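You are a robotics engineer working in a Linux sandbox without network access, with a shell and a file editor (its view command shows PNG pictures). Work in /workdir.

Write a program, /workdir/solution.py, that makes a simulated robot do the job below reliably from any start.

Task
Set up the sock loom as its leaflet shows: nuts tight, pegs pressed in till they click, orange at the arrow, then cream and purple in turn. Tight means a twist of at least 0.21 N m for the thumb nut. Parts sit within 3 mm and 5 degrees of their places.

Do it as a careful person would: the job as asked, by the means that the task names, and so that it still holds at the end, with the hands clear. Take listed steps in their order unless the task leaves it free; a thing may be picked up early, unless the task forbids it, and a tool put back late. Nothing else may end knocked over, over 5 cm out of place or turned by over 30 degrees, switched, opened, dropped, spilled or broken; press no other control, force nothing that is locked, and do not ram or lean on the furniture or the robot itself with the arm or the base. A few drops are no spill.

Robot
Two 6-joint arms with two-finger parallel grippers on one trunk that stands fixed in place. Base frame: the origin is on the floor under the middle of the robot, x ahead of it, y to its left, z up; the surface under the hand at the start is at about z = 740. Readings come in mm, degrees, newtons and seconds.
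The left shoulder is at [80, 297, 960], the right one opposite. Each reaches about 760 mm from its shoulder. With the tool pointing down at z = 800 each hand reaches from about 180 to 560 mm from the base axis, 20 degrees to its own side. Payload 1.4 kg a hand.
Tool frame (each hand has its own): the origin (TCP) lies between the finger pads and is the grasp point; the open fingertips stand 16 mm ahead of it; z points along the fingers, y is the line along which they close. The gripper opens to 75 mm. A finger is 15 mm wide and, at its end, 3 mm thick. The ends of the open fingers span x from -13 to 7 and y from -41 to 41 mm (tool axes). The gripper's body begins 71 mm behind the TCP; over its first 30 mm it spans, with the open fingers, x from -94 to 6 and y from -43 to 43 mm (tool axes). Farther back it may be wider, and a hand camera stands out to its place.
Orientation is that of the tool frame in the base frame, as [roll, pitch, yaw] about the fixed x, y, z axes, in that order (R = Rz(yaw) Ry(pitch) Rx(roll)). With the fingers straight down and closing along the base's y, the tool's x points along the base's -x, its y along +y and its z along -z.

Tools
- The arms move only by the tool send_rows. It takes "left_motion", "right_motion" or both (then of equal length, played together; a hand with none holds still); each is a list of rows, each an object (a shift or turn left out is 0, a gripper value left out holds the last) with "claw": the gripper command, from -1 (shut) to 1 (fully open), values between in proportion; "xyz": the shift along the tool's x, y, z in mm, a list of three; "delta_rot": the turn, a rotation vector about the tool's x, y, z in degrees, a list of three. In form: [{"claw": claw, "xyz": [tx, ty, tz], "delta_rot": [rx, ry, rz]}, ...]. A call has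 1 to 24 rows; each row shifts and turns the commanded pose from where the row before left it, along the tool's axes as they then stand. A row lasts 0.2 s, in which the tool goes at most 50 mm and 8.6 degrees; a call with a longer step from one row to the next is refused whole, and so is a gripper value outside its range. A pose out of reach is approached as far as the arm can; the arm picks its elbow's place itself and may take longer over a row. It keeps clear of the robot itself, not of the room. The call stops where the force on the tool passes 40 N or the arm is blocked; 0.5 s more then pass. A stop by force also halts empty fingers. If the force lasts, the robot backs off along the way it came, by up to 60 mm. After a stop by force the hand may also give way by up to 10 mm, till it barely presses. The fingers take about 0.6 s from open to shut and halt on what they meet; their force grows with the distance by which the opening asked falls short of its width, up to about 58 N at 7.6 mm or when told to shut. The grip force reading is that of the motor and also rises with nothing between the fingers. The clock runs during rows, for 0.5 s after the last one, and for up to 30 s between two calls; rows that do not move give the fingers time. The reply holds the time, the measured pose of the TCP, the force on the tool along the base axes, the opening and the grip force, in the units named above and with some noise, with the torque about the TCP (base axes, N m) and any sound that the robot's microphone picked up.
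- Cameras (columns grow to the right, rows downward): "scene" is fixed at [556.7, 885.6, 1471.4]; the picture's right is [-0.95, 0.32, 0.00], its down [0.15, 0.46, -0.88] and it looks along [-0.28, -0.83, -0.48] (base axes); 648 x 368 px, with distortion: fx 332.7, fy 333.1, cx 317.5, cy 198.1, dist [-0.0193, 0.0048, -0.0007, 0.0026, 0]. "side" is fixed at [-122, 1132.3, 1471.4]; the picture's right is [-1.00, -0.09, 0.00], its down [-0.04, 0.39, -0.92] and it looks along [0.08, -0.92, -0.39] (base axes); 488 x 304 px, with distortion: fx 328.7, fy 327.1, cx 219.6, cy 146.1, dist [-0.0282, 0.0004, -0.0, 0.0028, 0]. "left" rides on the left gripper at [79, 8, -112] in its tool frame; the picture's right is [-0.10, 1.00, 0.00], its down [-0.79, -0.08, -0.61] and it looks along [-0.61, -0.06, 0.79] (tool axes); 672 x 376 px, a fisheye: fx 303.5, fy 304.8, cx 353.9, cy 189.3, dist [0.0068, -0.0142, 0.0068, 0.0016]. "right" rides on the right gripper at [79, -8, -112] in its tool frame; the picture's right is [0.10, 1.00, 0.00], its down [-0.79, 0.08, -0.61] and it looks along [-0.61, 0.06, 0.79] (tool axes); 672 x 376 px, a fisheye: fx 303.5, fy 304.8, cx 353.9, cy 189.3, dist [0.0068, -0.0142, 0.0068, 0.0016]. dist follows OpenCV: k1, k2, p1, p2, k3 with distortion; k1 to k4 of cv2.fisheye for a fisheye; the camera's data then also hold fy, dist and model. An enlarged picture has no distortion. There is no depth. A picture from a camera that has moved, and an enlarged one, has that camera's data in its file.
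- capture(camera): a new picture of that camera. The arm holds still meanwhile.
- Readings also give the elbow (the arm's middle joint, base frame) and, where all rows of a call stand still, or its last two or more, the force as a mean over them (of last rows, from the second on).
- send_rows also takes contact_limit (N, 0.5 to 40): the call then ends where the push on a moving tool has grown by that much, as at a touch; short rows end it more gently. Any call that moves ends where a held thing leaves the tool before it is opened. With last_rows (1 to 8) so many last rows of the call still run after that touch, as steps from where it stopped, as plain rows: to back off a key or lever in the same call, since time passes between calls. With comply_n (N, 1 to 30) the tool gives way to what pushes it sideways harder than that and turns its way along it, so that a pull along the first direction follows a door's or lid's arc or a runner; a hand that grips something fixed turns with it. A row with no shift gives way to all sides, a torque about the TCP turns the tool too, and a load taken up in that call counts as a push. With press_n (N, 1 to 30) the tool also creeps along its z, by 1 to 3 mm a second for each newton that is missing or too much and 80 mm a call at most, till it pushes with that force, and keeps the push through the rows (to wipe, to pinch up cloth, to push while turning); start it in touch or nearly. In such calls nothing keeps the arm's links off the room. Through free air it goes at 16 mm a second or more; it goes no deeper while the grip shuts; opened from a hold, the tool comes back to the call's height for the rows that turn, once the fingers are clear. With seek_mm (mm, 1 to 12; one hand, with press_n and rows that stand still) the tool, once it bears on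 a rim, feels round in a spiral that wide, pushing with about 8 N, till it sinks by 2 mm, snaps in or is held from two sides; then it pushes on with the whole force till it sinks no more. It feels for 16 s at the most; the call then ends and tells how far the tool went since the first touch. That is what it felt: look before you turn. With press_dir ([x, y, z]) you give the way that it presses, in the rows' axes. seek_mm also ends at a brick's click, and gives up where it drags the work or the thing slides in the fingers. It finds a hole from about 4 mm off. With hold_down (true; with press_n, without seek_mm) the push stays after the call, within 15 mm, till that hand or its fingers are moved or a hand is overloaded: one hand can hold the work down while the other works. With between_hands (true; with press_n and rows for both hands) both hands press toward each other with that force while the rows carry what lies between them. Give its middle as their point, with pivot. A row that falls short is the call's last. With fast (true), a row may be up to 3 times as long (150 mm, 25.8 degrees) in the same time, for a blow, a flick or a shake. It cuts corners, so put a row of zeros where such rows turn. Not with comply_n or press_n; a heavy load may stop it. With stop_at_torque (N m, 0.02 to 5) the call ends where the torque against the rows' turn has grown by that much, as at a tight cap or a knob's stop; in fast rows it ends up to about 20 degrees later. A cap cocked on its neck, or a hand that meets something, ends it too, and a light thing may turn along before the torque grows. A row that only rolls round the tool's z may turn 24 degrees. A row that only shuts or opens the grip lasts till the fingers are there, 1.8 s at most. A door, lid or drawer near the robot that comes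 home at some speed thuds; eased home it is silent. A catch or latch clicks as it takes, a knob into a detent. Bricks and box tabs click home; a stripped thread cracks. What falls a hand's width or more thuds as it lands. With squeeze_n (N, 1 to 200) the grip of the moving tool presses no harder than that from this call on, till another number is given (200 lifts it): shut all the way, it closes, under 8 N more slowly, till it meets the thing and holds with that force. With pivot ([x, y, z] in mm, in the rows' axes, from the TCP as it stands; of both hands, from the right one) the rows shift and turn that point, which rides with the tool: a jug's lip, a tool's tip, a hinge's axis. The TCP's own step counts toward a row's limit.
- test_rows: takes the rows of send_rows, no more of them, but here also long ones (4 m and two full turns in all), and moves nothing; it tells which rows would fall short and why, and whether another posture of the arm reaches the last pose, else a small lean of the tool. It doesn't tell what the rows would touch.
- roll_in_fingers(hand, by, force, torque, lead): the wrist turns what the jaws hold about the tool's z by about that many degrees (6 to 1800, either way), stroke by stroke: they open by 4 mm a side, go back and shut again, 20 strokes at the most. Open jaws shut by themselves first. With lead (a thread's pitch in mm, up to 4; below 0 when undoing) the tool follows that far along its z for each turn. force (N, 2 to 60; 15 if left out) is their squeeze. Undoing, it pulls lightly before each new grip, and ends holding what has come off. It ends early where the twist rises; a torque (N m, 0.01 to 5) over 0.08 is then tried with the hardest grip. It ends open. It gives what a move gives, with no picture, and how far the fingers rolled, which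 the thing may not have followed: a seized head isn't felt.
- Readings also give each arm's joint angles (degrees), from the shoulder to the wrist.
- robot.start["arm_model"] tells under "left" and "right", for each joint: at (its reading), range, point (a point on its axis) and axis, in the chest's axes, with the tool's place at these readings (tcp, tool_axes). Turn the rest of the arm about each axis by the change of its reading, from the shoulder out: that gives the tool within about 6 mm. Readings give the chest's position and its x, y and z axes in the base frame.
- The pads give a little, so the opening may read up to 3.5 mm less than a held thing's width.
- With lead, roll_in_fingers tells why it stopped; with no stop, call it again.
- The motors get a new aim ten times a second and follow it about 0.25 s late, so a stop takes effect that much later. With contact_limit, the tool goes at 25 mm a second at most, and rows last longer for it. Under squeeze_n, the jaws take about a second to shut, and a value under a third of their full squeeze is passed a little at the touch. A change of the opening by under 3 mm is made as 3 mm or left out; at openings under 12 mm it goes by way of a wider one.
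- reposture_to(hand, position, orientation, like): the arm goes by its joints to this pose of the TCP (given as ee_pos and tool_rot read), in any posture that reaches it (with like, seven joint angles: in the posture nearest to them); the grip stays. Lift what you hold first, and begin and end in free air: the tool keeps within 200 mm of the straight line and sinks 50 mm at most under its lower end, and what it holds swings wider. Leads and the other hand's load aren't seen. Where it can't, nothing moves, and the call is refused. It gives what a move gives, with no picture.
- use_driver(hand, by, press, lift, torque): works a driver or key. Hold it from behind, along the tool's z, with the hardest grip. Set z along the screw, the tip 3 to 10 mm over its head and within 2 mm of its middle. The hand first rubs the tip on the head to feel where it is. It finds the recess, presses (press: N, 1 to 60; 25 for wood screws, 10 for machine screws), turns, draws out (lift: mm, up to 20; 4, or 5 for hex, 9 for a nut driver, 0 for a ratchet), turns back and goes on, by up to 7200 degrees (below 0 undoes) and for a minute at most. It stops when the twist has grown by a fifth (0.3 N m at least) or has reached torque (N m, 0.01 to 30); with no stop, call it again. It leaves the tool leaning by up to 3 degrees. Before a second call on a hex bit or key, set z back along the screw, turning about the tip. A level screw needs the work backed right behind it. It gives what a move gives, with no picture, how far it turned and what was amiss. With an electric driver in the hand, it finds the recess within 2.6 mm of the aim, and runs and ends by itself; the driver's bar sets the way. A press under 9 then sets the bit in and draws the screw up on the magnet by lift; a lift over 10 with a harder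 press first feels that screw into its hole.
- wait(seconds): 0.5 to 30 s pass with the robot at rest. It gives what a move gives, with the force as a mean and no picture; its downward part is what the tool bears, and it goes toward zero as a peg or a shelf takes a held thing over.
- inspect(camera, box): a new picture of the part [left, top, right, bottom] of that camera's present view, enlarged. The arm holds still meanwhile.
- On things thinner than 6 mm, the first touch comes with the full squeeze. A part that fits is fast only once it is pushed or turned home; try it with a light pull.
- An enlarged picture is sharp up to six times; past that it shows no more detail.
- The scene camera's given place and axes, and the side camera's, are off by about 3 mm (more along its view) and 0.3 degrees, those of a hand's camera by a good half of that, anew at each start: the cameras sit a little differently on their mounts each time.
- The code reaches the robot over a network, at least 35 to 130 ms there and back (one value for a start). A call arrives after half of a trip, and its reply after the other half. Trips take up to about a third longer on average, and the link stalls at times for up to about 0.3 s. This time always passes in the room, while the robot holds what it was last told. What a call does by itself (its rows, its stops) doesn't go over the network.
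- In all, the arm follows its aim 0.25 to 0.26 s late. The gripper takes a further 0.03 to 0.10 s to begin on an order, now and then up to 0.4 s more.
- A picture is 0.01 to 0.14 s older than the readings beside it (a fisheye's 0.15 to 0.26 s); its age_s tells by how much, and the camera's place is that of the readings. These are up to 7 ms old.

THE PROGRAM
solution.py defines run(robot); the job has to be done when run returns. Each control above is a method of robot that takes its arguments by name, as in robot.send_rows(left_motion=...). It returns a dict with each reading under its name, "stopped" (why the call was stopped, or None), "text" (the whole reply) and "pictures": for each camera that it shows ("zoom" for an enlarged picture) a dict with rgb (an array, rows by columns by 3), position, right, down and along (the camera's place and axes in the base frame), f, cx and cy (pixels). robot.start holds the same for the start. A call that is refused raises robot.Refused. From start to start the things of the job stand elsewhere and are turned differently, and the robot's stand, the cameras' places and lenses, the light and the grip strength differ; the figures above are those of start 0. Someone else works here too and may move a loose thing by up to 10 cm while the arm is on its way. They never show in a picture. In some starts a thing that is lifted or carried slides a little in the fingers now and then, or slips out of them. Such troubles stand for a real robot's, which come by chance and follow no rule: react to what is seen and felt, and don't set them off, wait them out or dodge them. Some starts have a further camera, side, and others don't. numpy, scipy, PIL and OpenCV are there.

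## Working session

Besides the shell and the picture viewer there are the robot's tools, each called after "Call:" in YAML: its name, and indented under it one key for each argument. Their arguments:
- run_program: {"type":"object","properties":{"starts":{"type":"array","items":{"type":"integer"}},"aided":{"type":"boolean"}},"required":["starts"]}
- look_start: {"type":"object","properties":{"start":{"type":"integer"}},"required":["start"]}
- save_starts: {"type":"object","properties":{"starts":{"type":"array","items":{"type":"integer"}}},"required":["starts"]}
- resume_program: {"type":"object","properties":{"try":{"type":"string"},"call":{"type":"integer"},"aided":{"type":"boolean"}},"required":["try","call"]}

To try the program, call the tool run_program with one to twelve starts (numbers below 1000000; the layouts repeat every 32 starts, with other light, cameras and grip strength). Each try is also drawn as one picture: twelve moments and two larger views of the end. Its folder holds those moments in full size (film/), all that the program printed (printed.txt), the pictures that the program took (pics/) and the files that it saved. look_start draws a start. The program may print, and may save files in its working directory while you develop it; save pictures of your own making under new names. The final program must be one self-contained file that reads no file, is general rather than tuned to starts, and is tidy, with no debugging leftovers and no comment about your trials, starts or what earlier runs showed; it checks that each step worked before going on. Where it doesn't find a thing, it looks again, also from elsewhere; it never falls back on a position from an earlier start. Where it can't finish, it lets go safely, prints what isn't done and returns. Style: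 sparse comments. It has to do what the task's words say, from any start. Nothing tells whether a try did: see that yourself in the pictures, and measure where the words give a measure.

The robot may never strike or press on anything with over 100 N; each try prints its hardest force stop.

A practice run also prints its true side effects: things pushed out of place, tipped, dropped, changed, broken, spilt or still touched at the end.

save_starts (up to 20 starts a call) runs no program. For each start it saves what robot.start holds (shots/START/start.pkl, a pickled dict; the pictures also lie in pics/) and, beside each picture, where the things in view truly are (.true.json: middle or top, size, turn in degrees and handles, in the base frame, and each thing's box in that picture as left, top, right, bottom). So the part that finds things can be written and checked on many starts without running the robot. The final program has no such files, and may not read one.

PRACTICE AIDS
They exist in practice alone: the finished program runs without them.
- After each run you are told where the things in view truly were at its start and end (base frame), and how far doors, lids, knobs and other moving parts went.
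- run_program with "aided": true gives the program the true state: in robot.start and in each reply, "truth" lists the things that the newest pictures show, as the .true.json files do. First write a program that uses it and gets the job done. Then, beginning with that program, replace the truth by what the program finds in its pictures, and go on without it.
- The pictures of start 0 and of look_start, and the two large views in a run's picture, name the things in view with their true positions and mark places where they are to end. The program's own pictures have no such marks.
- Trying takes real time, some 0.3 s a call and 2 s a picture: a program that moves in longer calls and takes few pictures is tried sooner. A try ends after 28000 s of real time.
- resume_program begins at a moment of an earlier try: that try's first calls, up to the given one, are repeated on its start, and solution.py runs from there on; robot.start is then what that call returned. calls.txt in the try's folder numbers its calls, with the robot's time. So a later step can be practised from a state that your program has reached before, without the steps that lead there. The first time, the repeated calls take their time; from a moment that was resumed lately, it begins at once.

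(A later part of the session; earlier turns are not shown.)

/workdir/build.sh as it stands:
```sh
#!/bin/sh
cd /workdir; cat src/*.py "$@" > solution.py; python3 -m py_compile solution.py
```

```bash
cd /workdir && cat src/g_job.py
```

```text
# ---------------------------------------------------------------- the job

PEG_HOLES = np.vstack([RAIL_HOLES, (0, 119, RAIL_Z), (0, -119, RAIL_Z)])
PLACES = {'brown': STUDS, 'brass': STUDS, 'orange': PEG_HOLES[[0]], 'purple': PEG_HOLES[[2, 4, 6, 7, 9, 11, 13]],
          'cream': PEG_HOLES[[1, 3, 5, 8, 10, 12, 14, 15]]}
NAMES = {'brown': 'bridge', 'brass': 'thumb nut', 'orange': 'orange peg', 'purple': 'purple peg', 'cream': 'cream peg'}
HOVER = 34.0
NUT_TOP = RAIL_Z + 15


class Job:
    def __init__(self, robot):
        self.things = [peg_in(hole, None, 0.0) for hole in RACK_HOLES]
        self.arms = [Arm(robot, hand, self.things) for hand in SIDE]
        self.arm = self.arms[1]
        self.rng = np.random.default_rng(0)
        self.failed, self.tight, self.grasp, self.relays = [], [], None, 0

    def use(self, arm):
        if arm is not self.arm:
            self.arm.travel(PARK)
            self.arm, arm.cov = arm, arm.cov + np.diag(4 * BOARD_DRIFT) ** 2

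    def loose(self, colour):
        return [t for t in self.things if t.colour == colour and not t.fixed]

    def open_places(self, colour):
        fitted = [t.p for t in self.things if t.fixed and t.colour == colour]
        return [place for place in PLACES[colour] if all(norm((place - p)[:2]) > 6 for p in fitted)]

    def fix(self, thing):
        thing.fixed = True
        self.things.append(thing)

    def forget(self, gone):
        self.things[:] = [t for t in self.things if t not in gone]

    # -- knowing where things are

    def observe(self):
        view = self.arm.look()
        if norm(np.sqrt(np.diag(view.cov)[:3])) < 8:
            self.note_standing(view)
            self.note_lying(view)
        return view

    def note_standing(self, view):
        sites = [(hole, None) for hole in RACK_HOLES] + [(hole, c) for c in PEG_COLOURS for hole in self.open_places(c)]
        for hole, due in sites:
            if unit(view.pos - hole)[2] < 0.6 or not view.sees(hole + lathe((0, 7))).all():
                continue
            there = [t for t in self.things if t.standing() and norm((t.p - hole)[:2]) < 5]
            if hole_shade(view, hole, np.eye(3), 4.2) < 0.6:
                self.forget(there)
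            elif view.sees(hole + 44 * UP) and (there or due):
                peg = standing_peg(view, hole)
                if due and peg.colour == due:
                    peg = max((fit(view, peg_in(hole + z * UP, due), (1, 1, 2), (2, 2, 2), (2.5, 1.5, 1, 0.8)) for z in (0, 6)),
                              key=lambda t: t.score)
                if peg.score > max([t.score for t in there], default=0.7) and due in (None, peg.colour):
                    self.forget(there)
                    self.things.append(peg)

    def note_lying(self, view):
        lying = [t for t in self.things if not t.fixed and not t.standing()]
        shown = {t: view.sees(t.beads()[:, :3]).mean() * (unit(view.pos - t.p)[2] > 0.6) for t in lying}
        raised = [t for t in self.things if t not in lying and t.colour]
        if self.arm.held:
            raised.append(self.arm.held.carried(*self.arm.pose()))
        screens = view.project(np.vstack([STUDS] + [t.beads()[:, :3] for t in raised]))

        def screened(thing, reach):
            return norm(screens - view.project(thing.middle()), axis=1).min() < reach * view.scale(thing.middle())

        missing = [t for t in lying if shown[t] == 1 and not screened(t, 25)]
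        for thing in lying_things(view, [t for t in lying if shown[t] > 0.7]):
            rivals = [t for t in self.things if t in lying and overlap(t, thing) > 5]
            same = any(alike(t, thing) for t in rivals)
            if screened(thing, 7):
                continue
            missing = [t for t in missing if t not in rivals]
            if same or all(thing.score > t.score - 0.05 or shown[t] == 1 and norm(t.middle() - thing.middle()) > 7 for t in rivals):
                self.forget(rivals)
                self.things.append(thing)
        self.forget(missing)

    def scan(self, targets, distance=310):
        views = []
        for target in targets:
            patch = target + np.stack(grid((-55, 0, 55), (-55, 0, 55), [0]), -1)
            if views and np.any([v.sees(patch) & (unit(v.pos - patch)[:, 2] > 0.8) for v in views], 0).all():
                continue
            arms = sorted(self.arms, key=lambda arm: norm((arm.base() - target)[:2]) - 170 * (arm is self.arm))
            for arm, away in itertools.product(arms, (distance, 0.8 * distance)):
                q = arm.viewpoint(target, away, self.rng)
                if q is not None:
                    self.use(arm)
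                    arm.travel(q)
                    views.append(self.observe())
                    break

    def survey(self, side, distance=310):
        self.scan([np.array([x, side * y, 757.0]) + self.rng.uniform(-1, 1, 3) * [310 - distance, 310 - distance, 0] / 2
                   for y in (400, 290, 180, 60) for x in (-165, -50, 75)], distance)

    def search(self, near):
        offsets = [(0, 0, 0), (-75, -75, 0), (75, -75, 0), (75, 75, 0), (-75, 75, 0)]
        self.scan(np.clip(near + np.array(offsets), (-190, -440, 757), (110, 410, 757)), 280)

    # -- choosing

    def choose(self, arm, thing, fitting, like=None, limit=np.inf):
        """The cheapest grasp from which the thing can be fitted, or with no fitting given, just moved."""
        grasp = grasps(thing, fitting is not None)
        grasp = some(grasp, grasp.cost < limit)
        cost = grasp.cost + sum(7 * np.exp(-(apart(grasp, p, R) / 2) ** 2) for hand, p, R in self.failed if hand == arm.hand)
        cost = cost + effort(arm, grasp.p, grasp.R, grasp.opening)
        if fitting and np.isfinite(cost).any():
            ok = np.argsort(cost)[:min(np.isfinite(cost).sum(), 250)]
            cost, rest = np.full(len(cost), np.inf), cost[ok] + fitting(thing, some(grasp, ok))
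            cost[ok] = rest
        stay = 0 if like is None else 4 * apart(grasp, like.p, like.R)
        return some(grasp._replace(cost=cost), (cost + stay).argmin())

    def best_rest(self, arm, held, grasp, fitters):
        """Where to lay the thing down so that one of the arms can fit it from there."""
        cost, p, R, lying = rests(arm, held, grasp.by_head, grasp.opening)
        best = np.inf, None, None, None
        for k in np.argsort(cost + 2.5 * self.rng.gumbel(size=len(cost)))[:50]:
            if cost[k] < best[0]:
                there = lying.carried(p[k], R[k])
                onward = min(self.choose(other, there, fitters[other], limit=1.5).cost for other in self.arms)
                total = cost[k] + min(onward, 60 + abs(there.p[1] + arm.base()[1] - 300 * SIDE[arm.hand]) / 20)
                best = min(best, (total, p[k], R[k], lying), key=lambda option: option[0])
        return best

    def advance(self, colour, places):
        """Fits one thing of this colour, or brings one to where it can be fitted from."""
        fitters = {arm: fitter(arm, colour, places) for arm in self.arms}
        ways = [(self.choose(arm, t, fitters[arm]), arm, t) for t in self.loose(colour) for arm in self.arms]
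        ways.sort(key=lambda way: way[0].cost + (way[1] is not self.arm) - 5 * min(way[2].score, 0.8))
        for grasp, arm, thing in ways:
            cost, fitting = grasp.cost, fitters[arm]
            for carrier in self.arms if cost > 20 else ():
                carry = self.choose(carrier, thing, None)
                if carry.cost + 12 < cost:
                    total = carry.cost + self.best_rest(carrier, in_hand(thing, carry), carry, fitters)[0] + 6 + 5 * self.relays
                    if total < cost:
                        cost, grasp, arm, fitting = total, carry, carrier, None
            if np.isfinite(cost):
                break
        else:
            raise Trouble('no %s can be taken' % NAMES[colour])
        self.pick(arm, thing, grasp, fitting)
        self.relays = 0 if fitting else self.relays + 1
        if fitting is None:
            self.lay(fitters)
        elif thing.kind == 'peg':
            self.fit_peg(places)
        else:
            self.fit_on_stud(places)

    # -- handling

    def pick(self, arm, thing, grasp, fitting):
        self.use(arm)
        for _ in range(4):
            self.grasp = grasp
            arm.grip(max(grasp.opening, 48))
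            arm.travel(arm.joints(grasp.p + HOVER * UP, grasp.R))
            self.observe()
            near = [t for t in self.loose(thing.colour) if norm(t.middle() - thing.middle()) < 25]
            if not near:
                raise Trouble('the %s is not where it was' % NAMES[thing.colour])
            thing = min(near, key=lambda t: norm(t.middle() - thing.middle()))
            grasp = self.choose(arm, thing, fitting, grasp)
            if not np.isfinite(grasp.cost):
                raise Trouble('the %s cannot be taken as planned' % NAMES[thing.colour])
            if apart(grasp, self.grasp.p, self.grasp.R) < 1.6:
                break
        else:
            raise Trouble('no steady plan for the grasp')
        self.grasp = grasp
        arm.grip(grasp.opening)
        arm.line(grasp.p + 17 * UP, grasp.R, step=8)
        arm.settle(grasp.p + 17 * UP, grasp.R, PEG_PAD, tol=1.0, tries=3)
        arm.line(grasp.p + 0.7 * UP, grasp.R, step=2.5)
        if norm(arm.settle(grasp.p, grasp.R, PEG_PAD, tol=0.9, tries=3)[:3]) > 3.5:
            raise Trouble('the fingers do not get down')
        p, R = arm.pose()
        arm.grip(0, 25)
        if not 7 < arm.opening < grasp.opening - 3:
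            raise Trouble('the fingers did not shut on the %s' % NAMES[thing.colour])
        self.forget([thing])
        arm.held = in_hand(thing, grasp._replace(p=p, R=R))
        arm.rise(14, step=4)
        arm.rise(16)

    def release(self, opening):
        self.arm.held = None
        self.arm.grip(opening)
        self.arm.rise(HOVER)

    def lay(self, fitters):
        arm = self.arm
        cost, p, R, lying = self.best_rest(arm, arm.held, self.grasp, fitters)
        if not np.isfinite(cost):
            raise Trouble('there is no room to lay it down')
        turn = logm(arm.held.R @ lying.R.T)
        path = np.array([p + R @ (lying.foot() - lying.moved(lying.p, expm(turn * t) @ lying.R).foot()) for t in np.linspace(1, 0, 10)])
        arm.travel(arm.joints(path[0] + 20 * UP, R))
        self.observe()
        arm.line(path[0] + 8 * UP, R, step=6)
        if norm(turn) > 0.03:
            arm.grip(0, 8)
        arm.line(path[0] + UP, R, step=2.5)
        arm.follow(arm.joints(path + 0.7 * UP, np.broadcast_to(R, (len(path), 3, 3))))
        self.things.append(lying.carried(*arm.pose()))
        self.release(self.grasp.opening)
        self.observe()

    def swipe(self, goal):
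        arm = self.arm
        path, R, out, gain = plan_swipe(arm, goal)
        arm.travel(arm.joints(path[0] + 7 * out + 16 * UP, R))
        self.observe()
        arm.grip(0, 5)
        arm.line(path[0] + 7 * out + UP, R, step=3)
        arm.settle(path[0] + 7 * out, R, PEG_PAD, tol=1.0, tries=2)
        path = np.vstack([path[0] + 3 * out, path])
        arm.follow(arm.joints(path, np.broadcast_to(R, (len(path), 3, 3))))
        arm.settle(path[-1], R, PEG_PAD, tol=1.2, tries=2)
        arm.line(path[-1] + 5 * out, R, step=3)
        arm.grip(0)
        arm.held = arm.held.moved(arm.held.p, rot('y', gain) @ arm.held.R)
        arm.rise(25)
        if arm.measure() < 0.8 and arm.measure((-gain, -gain / 2, -15, 0, 15)) < 0.55:
            raise Trouble('the peg is not to be made out in the fingers')

    def fit_peg(self, holes):
        arm = self.arm
        for attempt in range(12):
            for swipes in range(4):
                cost, yaw = insertions(arm, holes, arm.held.p, [swing(arm.held)])
                swiped = swipe_costs(insertions(arm, holes, arm.held.p, PEG_LEANS)[0].min(0))
                if cost.min() < swiped.min() + 4 + 3 * swipes or not np.isfinite(swiped.min()):
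                    break
                self.swipe(PEG_LEANS[swiped.argmin()])
            if not np.isfinite(cost.min()):
                raise Trouble('the peg cannot be brought to a hole')
            hole, yaw = holes[cost.argmin()], yaw.flat[cost.argmin()]
            R = arm.upright(tool(yaw, swing(arm.held)))
            arm.grip(0)
            arm.travel(arm.joints(hole + 15 * UP - R @ arm.held.foot(), R))
            view = arm.look()
            arm.measure()
            seen = view.on_plane(dark_spots(view)[:, :2], RAIL_Z)
            aim = min([hole] + list(seen), key=lambda P: 2.5 if P is hole else norm(P - hole))
            arm.heard = ''
            if self.enter(aim, yaw, (0, 0, 1.2, -1.2)[attempt % 4]) and self.press():
                self.fix(peg_in(aim, arm.held.colour))
                return self.release(25)
            arm.line(arm.pose()[0] + (hole[2] + 12 - arm.tip()[2]) * UP, step=4)
        raise Trouble('the peg does not go in')

    def enter(self, hole, yaw, aside):
        """Lands the tip tilted beyond the hole, drags it in and straightens it; tells whether it sank."""
        arm = self.arm
        out, across, _ = rot('z', yaw).T
        R, tip, t = arm.upright(tool(yaw, swing(arm.held))), arm.held.foot(), np.linspace(0, 1, 5)[1:, None]
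        leaning = expm(-across * np.radians(8) * (1 - np.vstack([0, t]))) @ R
        start = hole + aside * across + 2 * out - leaning[0] @ tip
        arm.line(start + 3 * UP, leaning[0], step=5)
        arm.settle(start + 3 * UP, leaning[0], tip, tol=0.7, weights=(1, 1, 0.5, 0.3, 0.3, 0.1), tries=4)
        arm.line(start - 2 * UP, leaning[0], step=2)
        drag = arm.joints(start - 2 * UP - t * (6 * out + 2 * UP), leaning[[0] * 4])
        straighten = arm.joints(hole + aside * (1 - t) * across - (4 + 3 * t) * UP - (4 - 3 * t) * out - leaning[1:] @ tip, leaning[1:])
        arm.follow(np.vstack([drag, straighten]), arm.strain(tip, -2 * UP))
        arm.look()
        return 'snap' in arm.heard or arm.tip()[2] < hole[2] - 1.8

    def press(self):
        arm = self.arm
        tip, R = arm.held.foot(), arm.pose()[1]
        for force in (4, 8, 12, 16, 20, 24, 28):
            if 'snap' in arm.heard or norm(logm(arm.pose()[1] @ R.T)) > 0.2:
                break
            arm.push(tip, force)
        arm.push(tip, force / 3)
        arm.push(tip, 0)
        if 'snap' not in arm.heard:
            arm.look()
        return 'snap' in arm.heard or arm.tip()[2] < RAIL_Z - 9

    def fit_on_stud(self, studs):
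        arm, kind = self.arm, self.arm.held.kind
        arm.measure()
        options = [(stud, p, R, cost) for stud in studs for p, R, cost in seatings(kind, stud)]
        turned = np.array([R @ arm.held.R.T for _, _, R, _ in options])
        cost = effort(arm, np.array([option[1] for option in options]) - turned @ arm.held.p, turned, self.grasp.opening, (4, 14))
        if not np.isfinite(cost.min()):
            raise Trouble('the %s cannot be brought to a stud' % kind)
        stud, _, pose, _ = options[np.argmin(cost + [option[3] for option in options])]

        def hand(height, aside=np.zeros(3), twist=0.0):
            R = rot('z', twist) @ pose @ arm.held.R.T
            return stud + aside + height * UP - R @ arm.held.foot(), R

        for attempt in range(12):
            if attempt % 3 == 0:
                arm.travel(arm.joints(*hand(14)))
                arm.look()
                arm.measure()
            aside = rot('z', 137 * attempt) @ [0.25 * np.sqrt(attempt), 0, 0]
            arm.line(*hand(3, aside), step=5)
            arm.settle(*hand(3, aside), arm.held.foot(), tol=0.5, weights=(1, 1, 0.5, 0.5, 0.5, 0.6), tries=4)
            arm.line(*hand(-6.5, aside), step=2)
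            if arm.tip()[2] < stud[2] - 3.8:
                break
        else:
            raise Trouble('the %s does not go onto the stud' % kind)
        if kind == 'nut':
            arm.line(*hand(-9), step=2)
            seated = arm.held.moved(stud + 7.5 * UP, np.eye(3))
        else:
            for twist in (0, 2, -2, 3.5, -3.5, 5, -5):
                arm.line(*hand(-19, twist=twist), step=2.5)
                if arm.tip()[2] < RAIL_Z - 3:
                    break
            else:
                raise Trouble('the bridge does not go between the rails')
            arm.line(*hand(-27), step=2.5)
            seated = arm.held.moved(stud - 14 * UP, rot('z', -90 * np.sign(stud[1])))
        arm.push(arm.held.foot(), 0)
        self.fix(seated)
        self.release(self.grasp.opening)

    def tighten(self, stud):
        nut = next(t for t in self.things if t.fixed and t.kind == 'nut' and norm((t.p - stud)[:2]) < 6)
        arm = max(self.arms, key=lambda arm: strokes(arm, stud + UP)[0])
        _, turns, pad = strokes(arm, stud + UP)
        if turns is None:
            raise Trouble('the nut is out of reach')
        self.use(arm)
        turns = rot('z', -np.arange(0, 10 * len(turns) - 9, 5.0)) @ turns[0]

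        def joints(steps, lift=0.0):
            return arm.joints(nut.p + (lift - 5) * UP - turns[steps] @ pad, turns[steps])

        arm.grip(44)
        arm.travel(joints(0, 25))
        arm.look()
        arm.line(nut.p - 5 * UP - turns[0] @ pad, turns[0], step=4)
        readings, total, strained = [], 0, 0
        while total < 12 * 360:
            arm.settle(nut.p - 5 * UP - turns[0] @ pad, turns[0], pad, tol=1.2, tries=3)
            arm.grip(0, 30 + strained // 12)
            if not 23 < arm.opening < 31:
                raise Trouble('the fingers missed the nut')
            k, twist = 0, 0.0
            while k < len(turns) - 1:
                steps = np.arange(k, min(k + (2 if strained else 9), len(turns)))[1:]
                nut.p[2] = max(NUT_TOP, nut.p[2] - 5 * len(steps) / 360)
                arm.follow(joints(steps), slack=10)
                k, total = steps[-1], total + 5 * len(steps)
                twist = arm.twist - (np.median(readings) if len(readings) > 4 else 0.15)
                readings.append(arm.twist)
                strained = strained + 1 if twist > 0.11 or 0 < strained else 0
                if twist > 0.33:
                    self.tight.append(tuple(stud))
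                    nut.p[2] = NUT_TOP
                    arm.play([arm.motor], rest=2)
                    return self.release(44)
            arm.grip(44)
            arm.follow(joints(np.r_[k:0:-2, 0]))
        raise Trouble('the nut does not tighten')

    def recover(self):
        arm = self.arm
        arm.sync()
        near = arm.pose()[0] if self.grasp is None or arm.held else self.grasp.p
        if self.grasp is not None:
            self.failed.append((arm.hand, self.grasp.p, self.grasp.R))
        if arm.held and arm.opening > 5:
            arm.rise(30)
            self.lay({other: fitter(other, arm.held.colour, self.open_places(arm.held.colour)) for other in self.arms})
        else:
            self.release(arm.opening + 10 if arm.opening < 30 else arm.opening)
            self.search(near)
        self.grasp = None

    def attempt(self, action, *arguments):
        try:
            action(*arguments)
            self.grasp = None
        except Trouble as trouble:
            print('Trouble:', trouble)
            for _ in range(3):
                try:
                    return self.recover()
                except Trouble as again:
                    print('Trouble:', again)

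    def work(self):
        for arm in self.arms:
            arm.sync()
        for arm in self.arms:
            self.use(arm)
            arm.calibrate()
        for side in (-1, 1):
            self.attempt(self.survey, side)
        for colour in PLACES:
            surveys = 0
            for _ in range(6 * len(PLACES[colour]) + 8):
                places = self.open_places(colour)
                if not places or surveys > 4:
                    break
                if self.loose(colour):
                    self.attempt(self.advance, colour, places)
                else:
                    surveys += 1
                    self.attempt(self.survey, (1, -1)[(colour == 'cream') == surveys % 2], 260)
                for stud in STUDS if colour == 'brass' else ():
                    if tuple(stud) not in self.tight and not any(np.array_equal(stud, s) for s in self.open_places(colour)):
                        self.attempt(self.tighten, stud)
        self.arm.travel(PARK)


def run(robot):
    Job(robot).work()
```

```bash
cd /workdir && ./build.sh dbg.py dbg2.py
```

```text
(no output)
```

Call:
run_program:
  starts: [0]

```text
start 0: the program ran to its end; ended at 3784 s after 2104 calls; force stops 0; side effects: none; picture: runs/024_start0/film.png
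truly, at the start (base frame, mm): loom bridge middle [257.0, 87.0, 757.0], turned 77.0 degrees; loom bridge middle [305.0, -237.0, 757.0], turned -90.0 degrees; thumb nut middle [315.0, -50.0, 758.0], turned -90.0 degrees; thumb nut middle [299.0, -102.0, 758.0], turned 110.0 degrees; loom peg middle [375.0, 328.0, 754.0], turned 88.0 degrees; loom peg middle [421.0, -482.0, 758.0], turned 11.0 degrees; loom peg middle [309.0, 139.0, 758.0], turned -177.0 degrees; loom peg middle [290.0, -312.0, 758.0], turned 176.0 degrees; loom peg middle [340.0, 268.0, 758.0], turned 76.0 degrees; loom peg middle [310.0, -447.0, 758.0], turned -99.0 degrees; loom peg middle [352.0, 151.0, 758.0], turned 109.0 degrees; loom peg middle [338.0, -336.0, 758.0], turned -95.0 degrees; loom peg middle [431.0, 185.0, 779.0], turned -90.0 degrees; loom peg middle [431.0, -365.0, 779.0], turned -90.0 degrees; loom peg middle [459.0, 291.0, 758.0], turned 96.0 degrees; loom peg middle [460.0, -458.0, 758.0], turned 142.0 degrees
truly, at the end (base frame, mm): loom bridge middle [441.0, 63.0, 765.0], turned 90.0 degrees; loom bridge middle [440.0, -243.0, 765.0], turned -90.0 degrees; thumb nut middle [441.0, 83.0, 778.0], turned -95.0 degrees; thumb nut middle [440.0, -263.0, 778.0], turned 101.0 degrees; loom peg middle [408.0, 0.0, 787.0], turned -27.0 degrees; loom peg middle [473.0, -150.0, 787.0], turned 34.0 degrees; loom peg middle [407.0, -120.0, 787.0], turned 143.0 degrees; loom peg middle [441.0, 29.0, 787.0], turned -154.0 degrees; loom peg middle [473.0, -120.0, 787.0], turned -171.0 degrees; loom peg middle [439.0, -35.0, 767.0], turned -97.0 degrees; loom peg middle [473.0, -60.0, 787.0], turned 168.0 degrees; loom peg middle [407.0, -90.0, 787.0], turned 77.0 degrees; loom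 peg middle [407.0, -60.0, 787.0], turned -17.0 degrees; loom peg middle [407.0, -150.0, 787.0], turned 38.0 degrees; loom peg middle [474.0, 0.0, 787.0], turned 105.0 degrees; loom peg middle [440.0, -209.0, 787.0], turned -30.0 degrees
.  -2.9] IN
      ! t3464 heard: snap
   press F 12 depth -8.8 True OK
t3470 CARRY right cream [-102.8 -246.2  758. ] h174 e-1 s0.79 yaw 84 lean 15 side 1 open 59 tw 0 cost 3.1  v296
   got w 51.0 p [  2.6 -21.5  10.4] b 54.6 side 89.4 
   laid yaw 140 lean 20 side 0 [-126.7  104.5  802.6]
t3516 PICK right cream [-125.8  102.6  758.3] h-128 e-2 s0.82 yaw 52 lean -12 side -0 open 27 tw 0 cost 6.9 head v299
   got w 13.4 p [-1.9 -0.  10.4] b 80.1 side 0.2 
   swipe to 10.0 from 80
      wall [-141.5  321.8  805.2] yaw 90 lean 40 side 0 gain -62 n 14
      measure 0.00 p [-1.9 -0.  10.4] b 18.0 side 0.2 v301
      measure 0.00 p [-1.9 -0.  10.4] b 18.0 side 0.2 v302
Trouble: the peg is not to be made out in the fingers
   recover t3559 [-142.2  324.   824.1] w 12.9 v303
   laid yaw -40 lean -26 side 0 [-127.3 -124.7  805.8]
t3582 PICK right cream [-145.3 -109.5  758. ] h135 e-1 s0.86 yaw -45 lean -11 side -0 open 27 tw 0 cost 6.9 head v305
   got w 13.4 p [-1.6  0.7 11.2] b 80.2 side 0.2 
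   swipe to 10.0 from 80
      wall [-134.2 -322.2  806.7] yaw -90 lean 35 side 0 gain -67 n 15
      measure 0.23 p [-1.6  0.7 11.2] b 13.0 side 0.2 v307
      measure 0.40 p [-1.6  0.7 11.2] b 13.0 side 0.2 v308
Trouble: the peg is not to be made out in the fingers
   recover t3626 [-133.6 -326.3  833.8] w 12.6 v309
   laid yaw -160 lean -33 side 0 [-171.9 -381.5  807.1]
t3648 PICK right cream [-150.4 -373.5  758. ] h13 e-1 s0.86 yaw 13 lean 21 side 0 open 27 tw 0 cost 7.2 head v311
   got w 13.4 p [ 0.7  0.5 12.4] b -70.3 side 0.4 
   swipe to 10.0 from -70
      wall [-133.  -324.1  809.4] yaw 90 lean -25 side 0 gain 67 n 15
      measure 0.34 p [ 0.7  0.5 12.4] b -3.0 side 0.4 v313
      measure 0.96 p [-0.8  0.3 10.8] b -10.6 side -0.3 v314
   swipe to 10.0 from -11
      wall [-141.8 -248.3  812.3] yaw -90 lean 10 side 0 gain 21 n 6
      measure 0.95 p [-0.6  0.2  9.9] b 9.3 side -0.4 v316
      measure 0.99 p [-0.2  0.2  9.2] b 9.2 side -0.4 v318
   enter [-33.   0. 771.] yaw 44 aside 0.0 read [ 1.1 -1.3 -0.9] seen [ 1.7 -1.6 -0.5] miss
      measure 0.99 p [-0.   0.2  8.9] b 8.6 side -0.5 v321
   enter [-33.   0. 771.] yaw 32 aside 0.0 read [ 1.8  1.  -1.1] seen [ 2.8  0.9 -0.2] miss
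      measure 0.99 p [0.2 0.1 8.6] b 8.4 side -0.4 v324
   enter [-32.9   0.  771. ] yaw 32 aside 1.2 read [-1.4  1.2 -9. ] seen [-0.7  0.4 -9. ] IN
   press F 28 depth -9.7 False OK
END t3784 open {'brown': 0, 'brass': 0, 'orange': 0, 'purple': 0, 'cream': 0} tight 2 fails 13 cpu 282
```

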